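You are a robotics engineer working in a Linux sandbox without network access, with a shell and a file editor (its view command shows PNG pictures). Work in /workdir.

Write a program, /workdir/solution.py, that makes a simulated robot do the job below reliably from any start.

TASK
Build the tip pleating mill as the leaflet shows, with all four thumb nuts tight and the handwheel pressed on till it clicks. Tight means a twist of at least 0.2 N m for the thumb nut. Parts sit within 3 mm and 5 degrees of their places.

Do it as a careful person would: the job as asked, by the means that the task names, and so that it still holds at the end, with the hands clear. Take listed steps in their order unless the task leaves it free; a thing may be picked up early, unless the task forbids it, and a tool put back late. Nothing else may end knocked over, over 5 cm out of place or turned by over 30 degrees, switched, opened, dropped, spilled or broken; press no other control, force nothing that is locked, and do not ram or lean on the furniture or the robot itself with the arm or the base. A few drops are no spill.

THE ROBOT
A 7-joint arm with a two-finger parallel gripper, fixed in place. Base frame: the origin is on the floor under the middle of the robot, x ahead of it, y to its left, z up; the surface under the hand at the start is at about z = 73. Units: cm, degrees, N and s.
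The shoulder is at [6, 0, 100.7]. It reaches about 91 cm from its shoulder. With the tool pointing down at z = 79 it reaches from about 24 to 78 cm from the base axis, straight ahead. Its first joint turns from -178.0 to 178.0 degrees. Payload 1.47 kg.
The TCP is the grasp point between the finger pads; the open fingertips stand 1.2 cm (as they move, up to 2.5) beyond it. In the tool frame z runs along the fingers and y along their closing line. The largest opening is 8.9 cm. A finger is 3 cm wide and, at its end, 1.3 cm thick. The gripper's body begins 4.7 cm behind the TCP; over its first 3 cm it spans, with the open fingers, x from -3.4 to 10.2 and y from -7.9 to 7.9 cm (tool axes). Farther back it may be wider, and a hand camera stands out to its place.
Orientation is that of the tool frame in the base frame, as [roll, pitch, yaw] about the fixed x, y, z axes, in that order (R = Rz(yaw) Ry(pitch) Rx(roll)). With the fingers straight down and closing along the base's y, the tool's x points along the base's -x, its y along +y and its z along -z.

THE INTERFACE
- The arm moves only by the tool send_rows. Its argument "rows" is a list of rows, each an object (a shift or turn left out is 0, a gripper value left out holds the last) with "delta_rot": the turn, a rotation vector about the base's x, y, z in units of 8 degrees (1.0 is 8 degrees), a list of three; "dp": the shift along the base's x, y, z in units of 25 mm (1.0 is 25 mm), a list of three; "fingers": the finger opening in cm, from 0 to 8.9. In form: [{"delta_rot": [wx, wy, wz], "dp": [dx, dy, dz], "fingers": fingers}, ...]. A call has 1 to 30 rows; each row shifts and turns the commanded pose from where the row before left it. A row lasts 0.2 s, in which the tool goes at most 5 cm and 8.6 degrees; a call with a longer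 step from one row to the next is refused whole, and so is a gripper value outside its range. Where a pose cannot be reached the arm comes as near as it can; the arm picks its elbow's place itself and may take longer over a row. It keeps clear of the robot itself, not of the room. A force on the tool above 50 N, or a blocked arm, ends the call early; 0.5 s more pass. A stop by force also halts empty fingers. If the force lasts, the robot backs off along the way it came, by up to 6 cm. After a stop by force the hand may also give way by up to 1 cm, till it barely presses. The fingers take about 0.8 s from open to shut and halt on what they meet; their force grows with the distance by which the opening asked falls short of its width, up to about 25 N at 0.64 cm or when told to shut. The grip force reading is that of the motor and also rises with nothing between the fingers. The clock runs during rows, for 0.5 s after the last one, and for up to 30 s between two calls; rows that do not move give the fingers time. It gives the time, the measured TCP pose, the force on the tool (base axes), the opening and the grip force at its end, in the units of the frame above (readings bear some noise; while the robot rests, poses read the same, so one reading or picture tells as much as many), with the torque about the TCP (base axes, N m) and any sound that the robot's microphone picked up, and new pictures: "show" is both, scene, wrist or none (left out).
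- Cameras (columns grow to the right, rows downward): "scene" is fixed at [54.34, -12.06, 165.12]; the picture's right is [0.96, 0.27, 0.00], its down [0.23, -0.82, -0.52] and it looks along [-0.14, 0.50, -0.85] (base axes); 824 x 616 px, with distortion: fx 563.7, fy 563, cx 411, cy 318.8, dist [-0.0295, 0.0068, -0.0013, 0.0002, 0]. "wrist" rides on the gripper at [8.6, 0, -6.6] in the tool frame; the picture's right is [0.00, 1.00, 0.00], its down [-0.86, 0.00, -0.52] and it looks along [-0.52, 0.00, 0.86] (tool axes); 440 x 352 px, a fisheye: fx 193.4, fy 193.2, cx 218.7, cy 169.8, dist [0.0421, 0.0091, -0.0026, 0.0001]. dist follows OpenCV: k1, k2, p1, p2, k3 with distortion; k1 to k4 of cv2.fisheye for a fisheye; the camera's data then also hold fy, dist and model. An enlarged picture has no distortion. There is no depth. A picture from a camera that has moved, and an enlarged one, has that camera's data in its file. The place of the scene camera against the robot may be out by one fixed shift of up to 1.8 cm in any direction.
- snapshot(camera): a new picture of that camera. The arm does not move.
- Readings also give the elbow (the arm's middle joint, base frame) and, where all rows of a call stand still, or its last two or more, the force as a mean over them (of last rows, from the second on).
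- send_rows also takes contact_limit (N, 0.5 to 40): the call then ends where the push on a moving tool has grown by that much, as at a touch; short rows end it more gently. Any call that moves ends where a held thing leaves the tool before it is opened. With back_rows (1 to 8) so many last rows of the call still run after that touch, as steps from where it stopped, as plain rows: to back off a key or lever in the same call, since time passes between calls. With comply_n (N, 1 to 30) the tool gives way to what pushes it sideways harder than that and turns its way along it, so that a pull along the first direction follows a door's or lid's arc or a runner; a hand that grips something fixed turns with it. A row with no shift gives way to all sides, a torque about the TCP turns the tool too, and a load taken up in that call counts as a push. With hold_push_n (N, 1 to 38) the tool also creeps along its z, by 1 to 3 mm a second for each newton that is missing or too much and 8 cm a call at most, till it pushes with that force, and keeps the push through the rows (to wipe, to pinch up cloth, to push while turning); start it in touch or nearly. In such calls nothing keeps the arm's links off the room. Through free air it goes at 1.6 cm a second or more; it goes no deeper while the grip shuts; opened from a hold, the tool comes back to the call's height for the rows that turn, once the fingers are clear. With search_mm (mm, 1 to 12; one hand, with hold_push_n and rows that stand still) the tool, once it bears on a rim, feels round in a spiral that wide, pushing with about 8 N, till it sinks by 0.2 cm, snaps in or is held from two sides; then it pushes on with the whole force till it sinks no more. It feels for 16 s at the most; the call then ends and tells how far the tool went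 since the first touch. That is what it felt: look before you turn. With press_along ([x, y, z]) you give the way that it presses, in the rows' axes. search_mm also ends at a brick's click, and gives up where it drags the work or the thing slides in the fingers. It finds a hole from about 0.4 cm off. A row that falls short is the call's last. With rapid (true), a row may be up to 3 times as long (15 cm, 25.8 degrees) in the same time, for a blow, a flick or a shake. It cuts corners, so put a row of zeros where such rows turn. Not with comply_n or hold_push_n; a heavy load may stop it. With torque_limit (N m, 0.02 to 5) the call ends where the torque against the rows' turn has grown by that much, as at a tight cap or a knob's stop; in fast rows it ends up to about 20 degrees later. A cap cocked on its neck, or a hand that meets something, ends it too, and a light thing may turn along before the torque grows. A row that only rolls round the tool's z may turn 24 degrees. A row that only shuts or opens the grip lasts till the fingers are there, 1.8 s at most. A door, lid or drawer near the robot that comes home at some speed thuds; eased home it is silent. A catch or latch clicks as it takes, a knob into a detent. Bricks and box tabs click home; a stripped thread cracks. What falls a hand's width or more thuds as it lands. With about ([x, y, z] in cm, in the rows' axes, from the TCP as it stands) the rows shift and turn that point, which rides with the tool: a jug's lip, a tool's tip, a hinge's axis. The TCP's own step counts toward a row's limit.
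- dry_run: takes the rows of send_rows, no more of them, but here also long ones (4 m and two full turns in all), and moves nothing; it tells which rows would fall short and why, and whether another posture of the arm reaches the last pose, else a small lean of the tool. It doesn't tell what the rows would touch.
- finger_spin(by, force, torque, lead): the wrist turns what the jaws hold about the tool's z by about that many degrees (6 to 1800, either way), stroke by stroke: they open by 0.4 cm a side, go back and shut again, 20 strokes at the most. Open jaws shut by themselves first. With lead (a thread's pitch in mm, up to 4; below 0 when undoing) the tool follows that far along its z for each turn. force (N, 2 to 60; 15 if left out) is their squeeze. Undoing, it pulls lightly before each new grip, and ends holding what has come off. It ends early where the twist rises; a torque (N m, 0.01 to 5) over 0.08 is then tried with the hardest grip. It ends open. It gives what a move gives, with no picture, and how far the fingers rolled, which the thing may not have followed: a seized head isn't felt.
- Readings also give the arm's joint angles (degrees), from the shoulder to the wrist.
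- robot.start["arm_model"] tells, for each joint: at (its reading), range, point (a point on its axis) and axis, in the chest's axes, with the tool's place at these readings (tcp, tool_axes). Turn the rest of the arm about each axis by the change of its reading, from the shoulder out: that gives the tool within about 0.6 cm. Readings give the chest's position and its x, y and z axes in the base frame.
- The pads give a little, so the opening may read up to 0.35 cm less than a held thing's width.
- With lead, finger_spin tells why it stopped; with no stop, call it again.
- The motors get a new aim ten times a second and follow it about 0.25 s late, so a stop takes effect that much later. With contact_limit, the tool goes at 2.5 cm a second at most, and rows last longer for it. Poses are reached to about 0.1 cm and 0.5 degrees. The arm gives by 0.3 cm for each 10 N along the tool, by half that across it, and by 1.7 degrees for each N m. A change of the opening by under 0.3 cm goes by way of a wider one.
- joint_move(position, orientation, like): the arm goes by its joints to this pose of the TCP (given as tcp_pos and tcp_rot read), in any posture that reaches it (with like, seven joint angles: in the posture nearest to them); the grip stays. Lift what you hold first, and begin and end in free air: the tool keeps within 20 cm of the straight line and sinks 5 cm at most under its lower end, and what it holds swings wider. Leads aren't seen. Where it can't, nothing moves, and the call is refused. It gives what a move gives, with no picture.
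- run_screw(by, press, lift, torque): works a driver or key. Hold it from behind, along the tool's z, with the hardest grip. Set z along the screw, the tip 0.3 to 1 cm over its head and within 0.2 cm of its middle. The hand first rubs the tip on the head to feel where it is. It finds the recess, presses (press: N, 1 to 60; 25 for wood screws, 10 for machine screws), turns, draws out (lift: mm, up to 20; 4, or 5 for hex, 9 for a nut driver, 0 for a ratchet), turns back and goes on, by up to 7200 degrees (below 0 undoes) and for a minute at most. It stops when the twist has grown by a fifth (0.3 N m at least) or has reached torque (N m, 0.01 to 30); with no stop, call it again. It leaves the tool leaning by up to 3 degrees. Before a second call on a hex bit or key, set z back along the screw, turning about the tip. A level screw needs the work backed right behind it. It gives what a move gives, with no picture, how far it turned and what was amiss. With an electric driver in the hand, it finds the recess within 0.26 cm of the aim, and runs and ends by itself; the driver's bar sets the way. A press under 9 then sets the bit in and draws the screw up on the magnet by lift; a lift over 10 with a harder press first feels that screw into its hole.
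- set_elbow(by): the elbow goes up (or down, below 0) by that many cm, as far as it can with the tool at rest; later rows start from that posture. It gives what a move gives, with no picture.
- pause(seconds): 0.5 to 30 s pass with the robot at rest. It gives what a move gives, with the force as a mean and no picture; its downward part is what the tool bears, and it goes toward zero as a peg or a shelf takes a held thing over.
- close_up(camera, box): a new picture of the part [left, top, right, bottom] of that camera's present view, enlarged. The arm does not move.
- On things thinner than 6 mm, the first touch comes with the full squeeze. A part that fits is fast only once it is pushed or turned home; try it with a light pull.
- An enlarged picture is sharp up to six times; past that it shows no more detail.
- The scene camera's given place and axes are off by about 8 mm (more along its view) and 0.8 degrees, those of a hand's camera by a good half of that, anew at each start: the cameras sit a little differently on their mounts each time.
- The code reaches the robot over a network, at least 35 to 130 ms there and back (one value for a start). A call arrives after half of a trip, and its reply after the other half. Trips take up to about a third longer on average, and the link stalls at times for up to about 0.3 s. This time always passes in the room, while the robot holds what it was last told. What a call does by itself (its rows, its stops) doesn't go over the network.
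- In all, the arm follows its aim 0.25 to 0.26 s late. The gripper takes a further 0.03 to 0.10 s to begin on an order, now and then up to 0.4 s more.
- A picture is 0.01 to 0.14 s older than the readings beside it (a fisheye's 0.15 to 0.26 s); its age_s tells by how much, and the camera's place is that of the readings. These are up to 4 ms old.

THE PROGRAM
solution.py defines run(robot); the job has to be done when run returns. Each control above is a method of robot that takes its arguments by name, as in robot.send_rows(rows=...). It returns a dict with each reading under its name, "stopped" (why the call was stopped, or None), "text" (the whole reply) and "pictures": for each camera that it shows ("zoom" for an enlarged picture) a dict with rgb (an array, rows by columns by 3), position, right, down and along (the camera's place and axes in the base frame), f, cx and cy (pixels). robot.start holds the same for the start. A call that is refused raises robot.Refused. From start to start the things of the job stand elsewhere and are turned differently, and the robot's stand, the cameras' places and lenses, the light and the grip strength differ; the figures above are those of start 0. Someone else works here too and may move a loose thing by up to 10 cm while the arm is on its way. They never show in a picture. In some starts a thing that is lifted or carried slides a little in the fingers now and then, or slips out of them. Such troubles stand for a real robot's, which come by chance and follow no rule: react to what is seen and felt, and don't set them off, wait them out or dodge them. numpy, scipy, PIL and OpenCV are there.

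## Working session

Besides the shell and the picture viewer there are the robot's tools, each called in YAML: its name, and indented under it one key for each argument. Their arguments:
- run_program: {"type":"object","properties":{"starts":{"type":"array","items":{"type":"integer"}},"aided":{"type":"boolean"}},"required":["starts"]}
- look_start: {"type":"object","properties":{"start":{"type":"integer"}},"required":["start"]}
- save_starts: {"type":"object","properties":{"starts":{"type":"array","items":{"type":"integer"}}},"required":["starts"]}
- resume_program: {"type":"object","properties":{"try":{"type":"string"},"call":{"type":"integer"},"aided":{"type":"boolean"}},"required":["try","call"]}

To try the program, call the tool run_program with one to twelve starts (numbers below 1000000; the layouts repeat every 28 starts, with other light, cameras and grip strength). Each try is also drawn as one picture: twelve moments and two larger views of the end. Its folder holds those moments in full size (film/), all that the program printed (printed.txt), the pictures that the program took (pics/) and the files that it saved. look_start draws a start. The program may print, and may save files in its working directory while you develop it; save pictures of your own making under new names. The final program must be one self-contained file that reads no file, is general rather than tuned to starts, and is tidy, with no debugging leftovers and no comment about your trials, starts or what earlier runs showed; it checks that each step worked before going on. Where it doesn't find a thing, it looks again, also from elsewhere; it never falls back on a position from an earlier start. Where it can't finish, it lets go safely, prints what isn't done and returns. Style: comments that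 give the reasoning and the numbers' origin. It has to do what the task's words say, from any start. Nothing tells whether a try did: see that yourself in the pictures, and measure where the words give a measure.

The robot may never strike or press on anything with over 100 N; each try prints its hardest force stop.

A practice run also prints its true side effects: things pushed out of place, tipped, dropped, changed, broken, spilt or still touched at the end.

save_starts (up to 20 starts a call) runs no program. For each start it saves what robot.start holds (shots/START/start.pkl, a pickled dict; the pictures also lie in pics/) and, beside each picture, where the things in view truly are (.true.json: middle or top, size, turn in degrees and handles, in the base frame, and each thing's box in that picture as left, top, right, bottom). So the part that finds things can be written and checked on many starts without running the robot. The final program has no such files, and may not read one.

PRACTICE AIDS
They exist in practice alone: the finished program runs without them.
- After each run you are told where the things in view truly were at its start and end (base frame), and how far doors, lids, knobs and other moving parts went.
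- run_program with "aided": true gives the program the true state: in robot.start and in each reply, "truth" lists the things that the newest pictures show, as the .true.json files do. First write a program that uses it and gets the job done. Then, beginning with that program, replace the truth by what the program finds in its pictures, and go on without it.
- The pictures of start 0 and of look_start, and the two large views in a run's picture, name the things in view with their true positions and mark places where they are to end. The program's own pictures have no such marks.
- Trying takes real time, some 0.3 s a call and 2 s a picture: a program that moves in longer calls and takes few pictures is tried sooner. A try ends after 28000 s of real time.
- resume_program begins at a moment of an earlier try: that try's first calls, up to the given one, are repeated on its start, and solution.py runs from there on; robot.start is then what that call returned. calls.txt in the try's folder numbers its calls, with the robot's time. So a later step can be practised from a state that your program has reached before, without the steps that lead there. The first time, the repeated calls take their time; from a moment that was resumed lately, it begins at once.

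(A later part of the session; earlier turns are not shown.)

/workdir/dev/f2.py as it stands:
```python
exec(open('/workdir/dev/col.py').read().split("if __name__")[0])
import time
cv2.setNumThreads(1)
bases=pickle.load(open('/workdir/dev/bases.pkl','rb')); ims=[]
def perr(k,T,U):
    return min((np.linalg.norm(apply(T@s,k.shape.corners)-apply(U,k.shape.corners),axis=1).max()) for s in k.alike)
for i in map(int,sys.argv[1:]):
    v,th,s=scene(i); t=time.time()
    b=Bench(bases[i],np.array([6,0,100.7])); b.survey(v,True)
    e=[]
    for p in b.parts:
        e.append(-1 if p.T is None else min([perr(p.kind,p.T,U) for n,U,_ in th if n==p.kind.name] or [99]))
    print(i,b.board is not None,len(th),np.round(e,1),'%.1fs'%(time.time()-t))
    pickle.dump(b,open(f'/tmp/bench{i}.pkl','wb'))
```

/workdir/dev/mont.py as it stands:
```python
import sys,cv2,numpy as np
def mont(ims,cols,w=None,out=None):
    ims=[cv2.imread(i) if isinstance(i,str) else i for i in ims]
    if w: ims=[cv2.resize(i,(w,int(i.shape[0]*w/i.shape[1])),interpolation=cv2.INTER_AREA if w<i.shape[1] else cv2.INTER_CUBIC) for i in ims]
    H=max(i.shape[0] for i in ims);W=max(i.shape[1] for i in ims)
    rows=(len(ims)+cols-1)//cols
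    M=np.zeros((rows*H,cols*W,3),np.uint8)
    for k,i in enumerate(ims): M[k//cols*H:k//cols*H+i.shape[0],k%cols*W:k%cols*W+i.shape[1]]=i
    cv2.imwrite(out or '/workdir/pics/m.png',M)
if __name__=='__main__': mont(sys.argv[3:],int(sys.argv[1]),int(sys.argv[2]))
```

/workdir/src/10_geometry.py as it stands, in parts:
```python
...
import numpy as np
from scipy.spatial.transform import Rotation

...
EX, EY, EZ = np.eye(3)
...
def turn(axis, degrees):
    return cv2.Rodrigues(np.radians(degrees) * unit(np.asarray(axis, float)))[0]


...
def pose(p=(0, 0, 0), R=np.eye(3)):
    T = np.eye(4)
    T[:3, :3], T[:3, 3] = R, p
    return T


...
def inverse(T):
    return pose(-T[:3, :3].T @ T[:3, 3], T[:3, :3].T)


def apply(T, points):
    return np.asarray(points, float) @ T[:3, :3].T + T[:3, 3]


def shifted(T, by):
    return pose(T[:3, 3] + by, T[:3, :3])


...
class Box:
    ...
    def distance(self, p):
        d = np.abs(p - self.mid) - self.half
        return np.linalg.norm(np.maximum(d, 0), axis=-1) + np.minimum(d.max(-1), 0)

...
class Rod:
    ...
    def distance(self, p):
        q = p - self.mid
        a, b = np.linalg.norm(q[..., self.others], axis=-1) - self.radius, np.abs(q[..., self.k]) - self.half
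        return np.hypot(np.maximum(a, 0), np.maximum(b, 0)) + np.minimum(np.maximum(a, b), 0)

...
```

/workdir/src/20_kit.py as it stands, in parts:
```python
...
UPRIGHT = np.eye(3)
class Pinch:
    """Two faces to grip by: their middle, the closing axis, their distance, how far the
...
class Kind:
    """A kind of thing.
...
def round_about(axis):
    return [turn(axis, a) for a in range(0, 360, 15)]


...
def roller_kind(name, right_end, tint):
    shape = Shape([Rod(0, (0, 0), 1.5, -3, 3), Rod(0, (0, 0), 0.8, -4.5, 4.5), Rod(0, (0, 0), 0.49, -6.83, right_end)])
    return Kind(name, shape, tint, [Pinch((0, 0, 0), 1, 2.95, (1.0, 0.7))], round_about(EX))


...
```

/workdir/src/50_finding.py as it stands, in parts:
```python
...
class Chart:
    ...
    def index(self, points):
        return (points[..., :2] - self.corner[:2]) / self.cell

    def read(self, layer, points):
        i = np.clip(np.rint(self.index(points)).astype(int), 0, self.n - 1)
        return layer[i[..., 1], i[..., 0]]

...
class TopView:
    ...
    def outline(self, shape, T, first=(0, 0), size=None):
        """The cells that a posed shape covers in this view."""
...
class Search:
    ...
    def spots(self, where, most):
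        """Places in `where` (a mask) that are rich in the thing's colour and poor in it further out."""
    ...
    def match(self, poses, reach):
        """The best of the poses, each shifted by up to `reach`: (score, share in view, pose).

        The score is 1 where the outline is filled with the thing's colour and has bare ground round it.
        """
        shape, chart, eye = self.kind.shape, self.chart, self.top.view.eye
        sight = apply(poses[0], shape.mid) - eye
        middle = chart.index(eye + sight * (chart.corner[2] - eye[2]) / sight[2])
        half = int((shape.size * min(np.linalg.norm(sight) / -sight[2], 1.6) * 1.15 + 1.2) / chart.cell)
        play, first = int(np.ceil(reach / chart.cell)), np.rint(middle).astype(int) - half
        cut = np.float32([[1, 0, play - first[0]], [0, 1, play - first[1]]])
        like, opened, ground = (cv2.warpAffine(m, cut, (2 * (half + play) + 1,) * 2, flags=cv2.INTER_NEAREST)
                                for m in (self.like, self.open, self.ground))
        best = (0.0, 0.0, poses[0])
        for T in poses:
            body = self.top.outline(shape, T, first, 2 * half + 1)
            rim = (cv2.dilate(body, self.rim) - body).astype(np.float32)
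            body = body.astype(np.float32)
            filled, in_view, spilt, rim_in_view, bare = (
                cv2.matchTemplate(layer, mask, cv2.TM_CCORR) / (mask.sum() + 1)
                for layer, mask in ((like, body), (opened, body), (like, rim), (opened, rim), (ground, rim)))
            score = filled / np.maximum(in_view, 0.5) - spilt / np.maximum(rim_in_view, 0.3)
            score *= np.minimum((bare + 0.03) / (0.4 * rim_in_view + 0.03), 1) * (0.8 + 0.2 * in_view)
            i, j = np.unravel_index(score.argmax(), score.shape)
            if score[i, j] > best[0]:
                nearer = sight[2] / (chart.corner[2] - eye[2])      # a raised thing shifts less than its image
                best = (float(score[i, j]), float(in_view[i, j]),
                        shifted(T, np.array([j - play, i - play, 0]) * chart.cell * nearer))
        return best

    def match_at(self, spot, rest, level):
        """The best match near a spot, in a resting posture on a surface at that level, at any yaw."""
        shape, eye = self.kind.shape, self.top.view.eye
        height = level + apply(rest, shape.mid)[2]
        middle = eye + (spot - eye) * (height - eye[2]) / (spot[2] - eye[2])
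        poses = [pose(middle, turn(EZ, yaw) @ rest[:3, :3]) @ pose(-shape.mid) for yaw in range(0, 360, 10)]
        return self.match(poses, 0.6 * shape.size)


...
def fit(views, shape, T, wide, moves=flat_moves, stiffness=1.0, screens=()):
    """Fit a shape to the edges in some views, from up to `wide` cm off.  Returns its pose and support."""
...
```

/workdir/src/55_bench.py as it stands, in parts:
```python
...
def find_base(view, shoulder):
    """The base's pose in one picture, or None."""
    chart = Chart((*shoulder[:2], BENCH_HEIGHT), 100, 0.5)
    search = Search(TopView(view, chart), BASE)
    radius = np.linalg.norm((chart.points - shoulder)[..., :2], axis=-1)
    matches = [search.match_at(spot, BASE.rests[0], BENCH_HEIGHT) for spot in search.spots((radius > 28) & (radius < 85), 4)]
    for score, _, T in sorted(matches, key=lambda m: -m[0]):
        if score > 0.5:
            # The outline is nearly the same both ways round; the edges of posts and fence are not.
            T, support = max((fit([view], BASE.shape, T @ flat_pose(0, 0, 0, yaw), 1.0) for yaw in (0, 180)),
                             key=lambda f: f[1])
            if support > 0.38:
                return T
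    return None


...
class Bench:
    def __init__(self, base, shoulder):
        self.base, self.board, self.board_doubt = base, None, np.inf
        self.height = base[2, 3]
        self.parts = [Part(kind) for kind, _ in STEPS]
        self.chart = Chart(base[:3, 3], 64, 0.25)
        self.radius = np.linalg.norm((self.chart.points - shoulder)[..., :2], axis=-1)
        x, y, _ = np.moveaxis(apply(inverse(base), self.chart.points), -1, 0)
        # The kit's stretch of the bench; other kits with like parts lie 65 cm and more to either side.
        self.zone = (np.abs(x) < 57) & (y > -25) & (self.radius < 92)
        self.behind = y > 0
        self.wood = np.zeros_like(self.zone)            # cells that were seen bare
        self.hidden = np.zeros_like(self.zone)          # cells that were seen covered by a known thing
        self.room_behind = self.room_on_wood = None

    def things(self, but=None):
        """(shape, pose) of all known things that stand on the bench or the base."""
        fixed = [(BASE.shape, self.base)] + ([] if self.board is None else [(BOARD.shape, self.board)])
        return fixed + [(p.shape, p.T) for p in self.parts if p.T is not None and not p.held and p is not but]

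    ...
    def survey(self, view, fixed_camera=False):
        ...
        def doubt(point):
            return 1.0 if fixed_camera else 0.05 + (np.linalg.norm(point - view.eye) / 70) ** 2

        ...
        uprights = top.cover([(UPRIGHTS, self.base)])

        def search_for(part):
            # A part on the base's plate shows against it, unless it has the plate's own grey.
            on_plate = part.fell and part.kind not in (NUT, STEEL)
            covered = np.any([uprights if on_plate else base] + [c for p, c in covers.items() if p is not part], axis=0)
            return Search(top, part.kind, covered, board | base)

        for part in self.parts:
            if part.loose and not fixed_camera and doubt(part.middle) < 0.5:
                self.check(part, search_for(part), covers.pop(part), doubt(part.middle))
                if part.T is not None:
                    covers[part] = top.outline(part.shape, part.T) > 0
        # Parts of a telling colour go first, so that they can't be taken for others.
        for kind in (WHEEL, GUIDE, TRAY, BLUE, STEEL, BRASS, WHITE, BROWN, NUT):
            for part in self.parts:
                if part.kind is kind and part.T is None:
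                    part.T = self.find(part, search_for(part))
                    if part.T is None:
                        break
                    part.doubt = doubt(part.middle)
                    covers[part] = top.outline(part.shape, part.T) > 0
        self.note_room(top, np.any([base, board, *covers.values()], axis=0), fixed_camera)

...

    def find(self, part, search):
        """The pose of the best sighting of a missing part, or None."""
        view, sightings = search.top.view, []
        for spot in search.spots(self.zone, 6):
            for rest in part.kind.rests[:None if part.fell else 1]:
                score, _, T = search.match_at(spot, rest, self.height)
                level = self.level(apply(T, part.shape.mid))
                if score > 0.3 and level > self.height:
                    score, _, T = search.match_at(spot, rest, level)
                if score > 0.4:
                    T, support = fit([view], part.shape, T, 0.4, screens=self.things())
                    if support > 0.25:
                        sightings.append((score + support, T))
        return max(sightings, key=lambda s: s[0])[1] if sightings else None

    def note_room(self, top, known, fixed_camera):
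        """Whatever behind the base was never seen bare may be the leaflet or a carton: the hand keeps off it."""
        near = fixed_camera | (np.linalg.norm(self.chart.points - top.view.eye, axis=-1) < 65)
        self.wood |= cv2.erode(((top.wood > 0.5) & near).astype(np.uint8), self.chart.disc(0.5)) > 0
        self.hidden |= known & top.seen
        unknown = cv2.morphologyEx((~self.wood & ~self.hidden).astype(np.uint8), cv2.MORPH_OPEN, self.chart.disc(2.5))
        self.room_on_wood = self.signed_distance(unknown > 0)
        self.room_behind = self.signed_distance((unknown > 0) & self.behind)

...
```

```bash
cat /tmp/bash_jobs.1000/0882d51da8ac/stdout /tmp/bash_jobs.1000/0882d51da8ac/stderr; ls /tmp/bench*.pkl; top -bn1 | head -12
```

```text
/tmp/bench0.pkl
/tmp/bench1.pkl
/tmp/bench10.pkl
/tmp/bench11.pkl
/tmp/bench12.pkl
/tmp/bench13.pkl
/tmp/bench14.pkl
/tmp/bench15.pkl
/tmp/bench16.pkl
/tmp/bench2.pkl
/tmp/bench3.pkl
/tmp/bench4.pkl
/tmp/bench5.pkl
/tmp/bench6.pkl
top - 09:05:41 up 59 min,  0 users,  load average: 2.00, 1.77, 1.04
Tasks: 75 total, 3 running, 72 sleep, 0 d-sleep, 0 stopped, 0 zombie
%Cpu(s): 97.7 us,  2.3 sy,  0.0 ni,  0.0 id,  0.0 wa,  0.0 hi,  0.0 si,  0.0 st 
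MiB Mem :   3987.3 total,   3561.4 free,    467.6 used,    163.3 buff/cache     
MiB Swap:      0.0 total,      0.0 free,      0.0 used.   3519.7 avail Mem 

  PID USER      PR  NI    VIRT    RES    SHR S  %CPU  %MEM     TIME+ COMMAND
 1983 agent     20   0  556132 164488  58736 R 101.6   4.0   9:43.10 python3.13
 1984 agent     20   0  550820 159348  58900 R  96.8   3.9   9:43.47 python3.13
    1 root      10 -10   62412  11304   9132 S   0.0   0.3   0:07.52 process_a+
    2 root      20   0       0      0      0 S   0.0   0.0   0:00.00 kthreadd
    3 root      20   0       0      0      0 S   0.0   0.0   0:00.00 pool_work+
```

```bash
kill -- -$(cat /tmp/bash_jobs.1000/0882d51da8ac/pid); cd /workdir; timeout 300 python -m cProfile -s tottime dev/f2.py 3 | head -24
```

```text
3 True 15 [ 0.1  0.1  0.4  0.   0.1 13.7  0.1  0.1  0.1  0.2  0.1  0.1  0.8  0.2  0.1] 79.7s
         1412572 function calls (1396360 primitive calls) in 80.988 seconds

   Ordered by: internal time

   ncalls  tottime  percall  cumtime  percall filename:lineno(function)
    18180   73.810    0.004   73.810    0.004 {matchTemplate}
    58541    1.204    0.000    1.204    0.000 {method 'reduce' of 'numpy.ufunc' objects}
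      101    0.406    0.004   76.170    0.754 50_finding.py:117(match)
     3637    0.368    0.000    0.368    0.000 {dilate}
    21816    0.298    0.000   74.691    0.003 50_finding.py:135(<genexpr>)
     3655    0.265    0.000    0.618    0.000 50_finding.py:78(outline)
     3657    0.243    0.000    0.263    0.000 10_geometry.py:113(hides)
     2882    0.241    0.000    0.320    0.000 30_views.py:25(to_pixels)
    16183    0.232    0.000    0.242    0.000 10_geometry.py:40(apply)
      228    0.228    0.001    0.468    0.002 30_views.py:112(settle_edges)
     4111    0.193    0.000    0.193    0.000 {Rodrigues}
     4671    0.191    0.000    0.372    0.000 10_geometry.py:75(hides)
       20    0.156    0.008    0.480    0.024 50_finding.py:72(like)
      228    0.124    0.001    1.530    0.007 30_views.py:70(__init__)
      967    0.118    0.000    0.118    0.000 {method 'read' of '_io.BufferedReader' objects}
    32439    0.106    0.000    0.709    0.000 {method 'sum' of 'numpy.ndarray' objects}
    88/85    0.102    0.001    0.109    0.001 {built-in method _imp.create_dynamic}
    11037    0.084    0.000    0.181    0.000 _linalg.py:2623(norm)
```

```bash
cd /workdir; python - <<'E'
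s=open('/workdir/src/50_finding.py').read()
a=s.index("        cut = np.float32([[1, 0, play"); b=s.index("    def match_at(")
s=s[:a]+'''        size = (fft.next_fast_len(2 * (half + play) + 1, real=True),) * 2
        cut = np.float32([[1, 0, play - first[0]], [0, 1, play - first[1]]])
        like, opened, ground = fft.rfft2([cv2.warpAffine(m, cut, size, flags=cv2.INTER_NEAREST)
                                          for m in (self.like, self.open, self.ground)])
        bodies = np.array([self.top.outline(shape, T, first, 2 * half + 1) for T in poses])
        rims = np.array([cv2.dilate(body, self.rim) - body for body in bodies])
        bodies, rims = (np.conj(fft.rfft2(np.float32(m / (m.sum((1, 2), keepdims=True) + 1)), size)) for m in (bodies, rims))
        filled, in_view, spilt, rim_in_view, bare = (
            fft.irfft2(layer * masks, size)[:, :2 * play + 1, :2 * play + 1]
            for layer, masks in ((like, bodies), (opened, bodies), (like, rims), (opened, rims), (ground, rims)))
        score = filled / np.maximum(in_view, 0.5) - spilt / np.maximum(rim_in_view, 0.3)
        score *= np.minimum((bare + 0.03) / (0.4 * rim_in_view + 0.03), 1) * (0.8 + 0.2 * in_view)
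        k, i, j = np.unravel_index(score.argmax(), score.shape)
        nearer = sight[2] / (chart.corner[2] - eye[2])      # a raised thing shifts less than its image
        return float(score[k, i, j]), shifted(poses[k], np.array([j - play, i - play, 0]) * chart.cell * nearer)

'''+s[b:]
s=s.replace("(score, share in view, pose)","(score, pose)")
s=s.replace('''        poses = [pose(middle, turn(EZ, yaw) @ rest[:3, :3]) @ pose(-shape.mid) for yaw in range(0, 360, 10)]
''','''        # Turning about the vertical brings it back to the same look this many times.
        repeats = sum((rest @ S @ inverse(rest))[2, 2] > 0.99 for S in self.kind.alike)
        poses = [pose(middle, turn(EZ, yaw) @ rest[:3, :3]) @ pose(-shape.mid) for yaw in range(0, 360 // repeats, 10)]
''')
open('/workdir/src/50_finding.py','w').write(s)
s=open('/workdir/src/10_geometry.py').read()
s=s.replace("from scipy.spatial","from scipy import fft\nfrom scipy.spatial")
open('/workdir/src/10_geometry.py','w').write(s)
s=open('/workdir/src/55_bench.py').read()
s=s.replace("score, _, T","score, T")
a=s.index("            for part in self.parts:\n                if part.kind is kind and part.T is None"); b=s.index("        self.note_room(top")
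s=s[:a]+'''            missing = [p for p in self.parts if p.kind is kind and p.T is None]
            if missing:
                for part, T in zip(missing, self.find(missing, search_for(max(missing, key=lambda p: p.fell)))):
                    part.T = T
                    part.doubt = doubt(part.middle)
                    covers[part] = top.outline(part.shape, part.T) > 0
'''+s[b:]
a=s.index("    def find(self, part, search):"); b=s.index("    def note_room(")
s=s[:a]+'''    def find(self, missing, search):
        """The poses of the sightings of some like parts, the best first."""
        kind, sightings, found = search.kind, [], []
        for spot in search.spots(self.zone, len(missing) + 4):
            for rest in kind.rests[:None if any(p.fell for p in missing) else 1]:
                score, T = search.match_at(spot, rest, self.height)
                level = self.level(apply(T, kind.shape.mid))
                if score > 0.25 and level > self.height:
                    score, T = search.match_at(spot, rest, level)
                if score > 0.4:
                    T, support = fit([search.top.view], kind.shape, T, 0.4, screens=self.things())
                    if support > 0.25:
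                        sightings.append((score + support, T))
                        self.log.append((kind.name, round(score, 2), round(support, 2), T))
        for _, T in sorted(sightings, key=lambda s: -s[0]):
            if all(kind.shape.distance(apply(inverse(U) @ T, kind.shape.mid)) > 0.7 for U in found):
                found.append(T)
        return found

'''+s[b:]
s=s.replace("        self.height = base[2, 3]\n","        self.height = base[2, 3]\n        self.log = []\n")
open('/workdir/src/55_bench.py','w').write(s)
s=open('/workdir/src/20_kit.py').read()
s=s.replace('''    return Kind(name, shape, tint, [Pinch((0, 0, 0), 1, 2.95, (1.0, 0.7))], round_about(EX))''','''    ends = [UPRIGHT, turn(EZ, 180)] if right_end == 6.83 else [UPRIGHT]
    return Kind(name, shape, tint, [Pinch((0, 0, 0), 1, 2.95, (1.0, 0.7))], [E @ R for E in ends for R in round_about(EX)])''')
open('/workdir/src/20_kit.py','w').write(s)
s=open('/workdir/dev/f2.py').read()
s=s.replace("    pickle.dump","""    er=lambda n,T:min([perr(KINDS[n],T,U) for m,U,_ in th if m==n] or [99])
    print('    low:',sorted([(sc,su,n[:5]) for n,sc,su,T in b.log if er(n,T)<1 and (sc<.55 or su<.35)]),'false:',[(sc,su,n[:5],round(float(er(n,T)))) for n,sc,su,T in b.log if er(n,T)>=1])
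    pickle.dump""")
open('/workdir/dev/f2.py','w').write(s)
E
export OMP_NUM_THREADS=1 OPENBLAS_NUM_THREADS=1; python dev/f2.py 0 1 2 3 4 5 6 7 8 9 >/tmp/a & python dev/f2.py 10 11 12 13 14 15 16 17 18 19 >/tmp/b; wait; cat /tmp/a /tmp/b
```

```text
0 True 15 [ 0.1  0.1 55.6  0.2 44.   1.1  0.1  0.1  0.2  0.2  0.2  0.2  5.3  0.1 10.2] 3.9s
    low: [] false: [(0.83, 0.48, 'handw', 5), (0.88, 0.44, 'feed ', 10), (0.75, 0.44, 'feed ', 10), (0.74, 0.43, 'catch', 5), (0.6, 0.52, 'blue ', 1), (0.63, 0.36, 'steel', 56), (0.59, 0.29, 'steel', 52), (0.43, 0.32, 'steel', 56), (0.46, 0.29, 'steel', 33), (0.85, 0.46, 'brass', 1), (0.46, 0.39, 'brass', 29), (0.85, 0.46, 'brass', 1), (0.86, 0.46, 'brass', 1), (0.54, 0.36, 'white', 55), (0.51, 0.37, 'white', 26), (0.44, 0.5, 'white', 44), (0.64, 0.48, 'brown', 1)]
1 True 15 [ 0.2  0.4 52.9  0.2 46.5  0.6  0.1  0.2  0.2  0.1  0.1  0.1  0.1  0.2  0.1] 4.4s
    low: [] false: [(0.91, 0.42, 'handw', 5), (0.89, 0.42, 'handw', 5), (0.89, 0.42, 'handw', 5), (0.69, 0.42, 'feed ', 10), (0.44, 0.3, 'steel', 27), (0.57, 0.27, 'steel', 53), (0.45, 0.26, 'steel', 55), (0.42, 0.26, 'steel', 52), (0.82, 0.39, 'brass', 1), (0.41, 0.34, 'brass', 57), (0.41, 0.4, 'brass', 37), (0.73, 0.39, 'brass', 1), (0.61, 0.26, 'white', 74), (0.54, 0.53, 'white', 46), (0.48, 0.28, 'white', 52), (0.54, 0.59, 'brown', 1)]
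2 True 15 [ 0.2  0.2 21.3  0.1 21.4  0.4  0.2  0.2  0.2  0.1  0.2  0.1  5.3  0.1  0. ] 4.7s
    low: [(0.53, 0.65, 'thumb'), (0.53, 0.65, 'thumb')] false: [(0.93, 0.44, 'handw', 5), (0.9, 0.44, 'handw', 5), (0.88, 0.44, 'handw', 5), (0.93, 0.44, 'handw', 5), (0.88, 0.42, 'feed ', 10), (0.62, 0.38, 'feed ', 1), (0.51, 0.38, 'catch', 4), (0.53, 0.29, 'steel', 58), (0.44, 0.31, 'steel', 60), (0.48, 0.31, 'steel', 26), (0.67, 0.37, 'steel', 21), (0.47, 0.33, 'brass', 36), (0.41, 0.34, 'brass', 38), (0.79, 0.38, 'brass', 1), (0.63, 0.49, 'white', 21), (0.58, 0.37, 'white', 20), (0.54, 0.35, 'white', 17), (0.44, 0.35, 'white', 13), (0.6, 0.53, 'brown', 2)]
3 True 15 [0.1 0.1 0.4 0.  0.1 0.8 0.1 0.1 0.2 0.2 0.1 0.2 0.8 0.2 0.1] 4.0s
    low: [] false: [(0.52, 0.26, 'handw', 6), (0.79, 0.38, 'catch', 5), (0.45, 0.32, 'steel', 27), (0.47, 0.31, 'brass', 53), (0.45, 0.33, 'brass', 44), (0.55, 0.32, 'white', 50), (0.52, 0.35, 'white', 16)]
4 True 15 [0.1 0.3 0.4 0.2 0.3 0.9 0.3 0.2 0.2 0.3 0.2 0.2 0.2 0.3 0.1] 4.2s
    low: [] false: [(0.9, 0.44, 'handw', 5), (0.89, 0.44, 'handw', 5), (0.44, 0.35, 'steel', 35), (0.52, 0.35, 'steel', 37), (0.47, 0.29, 'steel', 72), (0.53, 0.33, 'steel', 48), (0.42, 0.37, 'brass', 56), (0.5, 0.31, 'brass', 18), (0.46, 0.3, 'white', 35), (0.49, 0.34, 'white', 18)]
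5 True 15 [0.2 0.2 0.3 0.2 0.1 0.4 0.1 0.1 0.2 0.1 0.1 0.1 0.2 0.2 0.1] 3.7s
    low: [(0.49, 0.69, 'thumb')] false: [(0.92, 0.43, 'handw', 5), (0.88, 0.43, 'handw', 5), (0.89, 0.43, 'handw', 5), (0.61, 0.44, 'feed ', 1), (0.44, 0.31, 'steel', 39), (0.62, 0.35, 'steel', 54), (0.49, 0.36, 'steel', 51), (0.43, 0.31, 'brass', 47), (0.44, 0.34, 'brass', 36), (0.45, 0.38, 'white', 37), (0.5, 0.35, 'white', 29), (0.5, 0.26, 'white', 38)]
6 True 15 [ 0.1  0.2 64.   0.1 23.3  1.2  0.1  0.1  0.1  0.2  0.1  0.2  5.2  0.2  0.2] 4.7s
    low: [(0.67, 0.31, 'handw')] false: [(0.88, 0.34, 'handw', 5), (0.87, 0.34, 'handw', 5), (0.63, 0.42, 'handw', 5), (0.62, 0.26, 'handw', 6), (0.63, 0.26, 'feed ', 12), (0.9, 0.34, 'catch', 5), (0.55, 0.27, 'steel', 64), (0.43, 0.34, 'steel', 29), (0.85, 0.43, 'brass', 1), (0.53, 0.35, 'brass', 50), (0.44, 0.29, 'brass', 49), (0.85, 0.43, 'brass', 1), (0.84, 0.43, 'brass', 1), (0.53, 0.29, 'white', 47), (0.5, 0.34, 'white', 23)]
7 True 15 [0.1 0.2 0.1 0.1 0.1 0.1 0.1 0.2 0.2 0.1 0.2 0.1 0.1 0.2 0. ] 5.3s
    low: [(0.5, 0.68, 'thumb'), (0.51, 0.68, 'thumb'), (0.6, 0.34, 'feed ')] false: [(0.89, 0.41, 'handw', 5), (0.91, 0.42, 'handw', 5), (0.89, 0.42, 'feed ', 10), (0.8, 0.42, 'feed ', 10), (0.87, 0.49, 'catch', 5), (0.52, 0.38, 'catch', 3), (0.44, 0.32, 'steel', 29), (0.47, 0.32, 'steel', 44), (0.4, 0.41, 'brass', 43), (0.46, 0.31, 'white', 59)]
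8 True 15 [ 0.1  0.2 45.6  0.1 43.4  0.1  0.1  0.   0.2  0.2  0.1  0.2  0.1  0.1  0.1] 4.4s
    low: [] false: [(0.85, 0.51, 'handw', 5), (0.89, 0.51, 'handw', 5), (0.9, 0.51, 'handw', 5), (0.88, 0.51, 'handw', 5), (0.59, 0.54, 'blue ', 2), (0.42, 0.26, 'steel', 70), (0.43, 0.26, 'steel', 70), (0.61, 0.27, 'steel', 46), (0.43, 0.34, 'brass', 60), (0.47, 0.34, 'brass', 45), (0.56, 0.46, 'white', 43), (0.52, 0.3, 'white', 34), (0.45, 0.4, 'white', 16)]
9 True 15 [0.1 0.2 0.5 0.  0.2 1.  0.1 0.3 0.3 0.1 0.2 0.2 0.2 0.2 0.1] 4.2s
    low: [] false: [(0.86, 0.42, 'handw', 5), (0.87, 0.42, 'handw', 5), (0.48, 0.28, 'handw', 5), (0.65, 0.38, 'feed ', 10), (0.45, 0.33, 'steel', 26), (0.63, 0.34, 'steel', 54), (0.47, 0.28, 'steel', 45), (0.81, 0.4, 'brass', 1), (0.47, 0.33, 'brass', 53), (0.8, 0.4, 'brass', 1), (0.47, 0.25, 'white', 36)]
10 True 15 [ 0.1  0.1 33.   0.1  0.1  0.4  0.1  0.1  0.1  0.2  0.1  0.2  0.1  0.1  0.1] 4.4s
    low: [(0.54, 0.73, 'thumb'), (0.54, 0.73, 'thumb')] false: [(0.87, 0.6, 'handw', 5), (0.57, 0.43, 'blue ', 1), (0.4, 0.28, 'steel', 33), (0.46, 0.25, 'brass', 21), (0.44, 0.25, 'brass', 55), (0.62, 0.54, 'white', 37), (0.55, 0.28, 'white', 38), (0.51, 0.37, 'white', 35), (0.51, 0.28, 'thumb', 28)]
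11 True 15 [0.2 0.1 0.4 0.2 9.5 1.  0.2 0.2 0.1 0.1 0.2 0.1 0.1 0.1 0.1] 4.5s
    low: [] false: [(0.91, 0.44, 'handw', 5), (0.9, 0.43, 'handw', 5), (0.9, 0.43, 'handw', 5), (0.45, 0.3, 'steel', 31), (0.62, 0.3, 'steel', 61), (0.79, 0.4, 'brass', 1), (0.45, 0.34, 'brass', 40), (0.77, 0.4, 'brass', 1), (0.44, 0.38, 'brass', 42), (0.77, 0.4, 'brass', 1), (0.48, 0.26, 'white', 34), (0.5, 0.3, 'white', 10), (0.6, 0.57, 'brown', 3)]
12 True 15 [0.1 0.1 0.1 0.1 0.1 0.9 0.1 0.1 0.2 0.1 0.2 0.2 5.2 0.1 0.4] 5.1s
    low: [] false: [(0.78, 0.42, 'handw', 5), (0.89, 0.58, 'handw', 5), (0.89, 0.58, 'handw', 5), (0.89, 0.42, 'handw', 5), (0.44, 0.27, 'steel', 41), (0.42, 0.25, 'steel', 55), (0.51, 0.29, 'steel', 52), (0.47, 0.27, 'brass', 40), (0.51, 0.33, 'white', 57), (0.48, 0.33, 'white', 38)]
13 True 15 [0.2 0.3 1.1 0.2 0.1 0.3 0.1 0.1 0.1 0.2 0.1 0.2 5.2 0.3 0.2] 4.7s
    low: [] false: [(0.87, 0.42, 'handw', 5), (0.86, 0.42, 'handw', 5), (0.51, 0.42, 'handw', 5), (0.69, 0.42, 'handw', 5), (0.74, 0.42, 'catch', 5), (0.43, 0.32, 'steel', 35), (0.68, 0.38, 'steel', 1), (0.5, 0.28, 'steel', 68), (0.45, 0.28, 'steel', 47), (0.44, 0.29, 'brass', 53), (0.44, 0.27, 'brass', 43), (0.51, 0.32, 'white', 53), (0.51, 0.34, 'white', 24), (0.52, 0.49, 'brown', 2)]
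14 True 15 [0.2 0.1 0.2 0.1 0.1 0.6 0.1 0.1 0.2 0.2 0.2 0.4 5.2 0.1 0.2] 5.0s
    low: [(0.51, 0.72, 'thumb'), (0.52, 0.72, 'thumb'), (0.53, 0.7, 'thumb'), (0.54, 0.7, 'thumb'), (0.54, 0.7, 'thumb')] false: [(0.72, 0.6, 'handw', 5), (0.88, 0.6, 'handw', 5), (0.89, 0.47, 'handw', 5), (0.86, 0.54, 'handw', 2), (0.57, 0.53, 'blue ', 1), (0.42, 0.26, 'steel', 63), (0.59, 0.26, 'steel', 63), (0.42, 0.26, 'steel', 63), (0.43, 0.32, 'brass', 35), (0.42, 0.27, 'brass', 50), (0.52, 0.31, 'white', 24), (0.45, 0.31, 'white', 20)]
15 True 15 [ 0.2  0.1 50.3  0.1  0.1  0.5  0.1  0.1  0.1  0.1  0.1  0.1  0.1  0.1  0.1] 4.1s
    low: [] false: [(0.86, 0.48, 'handw', 5), (0.86, 0.48, 'handw', 5), (0.87, 0.48, 'handw', 5), (0.83, 0.48, 'handw', 5), (0.93, 0.41, 'feed ', 10), (0.86, 0.41, 'feed ', 10), (0.93, 0.41, 'feed ', 10), (0.76, 0.44, 'catch', 5), (0.44, 0.31, 'steel', 31), (0.48, 0.31, 'steel', 50), (0.41, 0.33, 'brass', 54), (0.43, 0.28, 'brass', 32)]
16 True 15 [0.2 0.1 0.1 0.  0.1 0.2 0.1 0.1 0.1 0.1 0.1 0.1 0.2 0.1 0.2] 5.2s
    low: [(0.49, 0.65, 'thumb'), (0.49, 0.65, 'thumb')] false: [(0.87, 0.59, 'handw', 5), (0.88, 0.59, 'handw', 5), (0.46, 0.3, 'handw', 6), (0.44, 0.31, 'steel', 41), (0.59, 0.26, 'steel', 62), (0.51, 0.29, 'steel', 25), (0.47, 0.28, 'brass', 28), (0.45, 0.29, 'brass', 73), (0.52, 0.34, 'white', 56), (0.5, 0.33, 'white', 27), (0.63, 0.51, 'brown', 2), (0.55, 0.3, 'thumb', 27)]
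17 True 15 [ 0.2  0.1 62.3  0.1  0.1  1.1  0.1  0.1  0.1  0.1  0.2  0.2  0.3  0.1  0.1] 4.0s
    low: [] false: [(0.76, 0.37, 'handw', 5), (0.92, 0.42, 'feed ', 10), (0.63, 0.27, 'feed ', 11), (0.56, 0.41, 'catch', 2), (0.65, 0.62, 'blue ', 1), (0.43, 0.29, 'steel', 62), (0.8, 0.44, 'brass', 1), (0.49, 0.28, 'brass', 48), (0.48, 0.31, 'brass', 53), (0.78, 0.44, 'brass', 1), (0.78, 0.44, 'brass', 1), (0.56, 0.42, 'white', 27), (0.65, 0.52, 'brown', 1)]
18 True 15 [0.1 0.1 0.3 0.1 0.1 1.2 0.1 0.1 0.2 0.2 0.2 0.2 0.2 0.1 0.2] 4.9s
    low: [] false: [(0.78, 0.49, 'handw', 6), (0.47, 0.31, 'steel', 75), (0.41, 0.31, 'steel', 34), (0.58, 0.33, 'steel', 44), (0.9, 0.47, 'brass', 1), (0.45, 0.35, 'brass', 46), (0.43, 0.26, 'brass', 63), (0.92, 0.47, 'brass', 1), (0.91, 0.47, 'brass', 1), (0.54, 0.34, 'white', 41), (0.42, 0.27, 'white', 46), (0.4, 0.36, 'white', 15), (0.63, 0.49, 'brown', 2)]
19 True 15 [ 0.1  0.1 45.   0.1  0.1  0.7  0.1  0.1  0.1  0.2  0.2  0.1  5.3  0.2  0.1] 3.8s
    low: [] false: [(0.86, 0.42, 'handw', 5), (0.86, 0.42, 'handw', 5), (0.85, 0.42, 'handw', 5), (0.8, 0.42, 'handw', 5), (0.8, 0.34, 'handw', 5), (0.42, 0.3, 'steel', 67), (0.48, 0.28, 'steel', 45), (0.42, 0.29, 'brass', 70), (0.53, 0.26, 'white', 26), (0.45, 0.29, 'white', 25)]
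```

```bash
cd /workdir; P=runs/010_start0/pics; python dev/mont.py 4 440 $P/034_zoom.png $P/038_zoom.png $P/042_zoom.png $P/099_zoom.png $P/103_zoom.png $P/107_zoom.png $P/079_zoom.png $P/087_zoom.png
```

```text
(no output)
```

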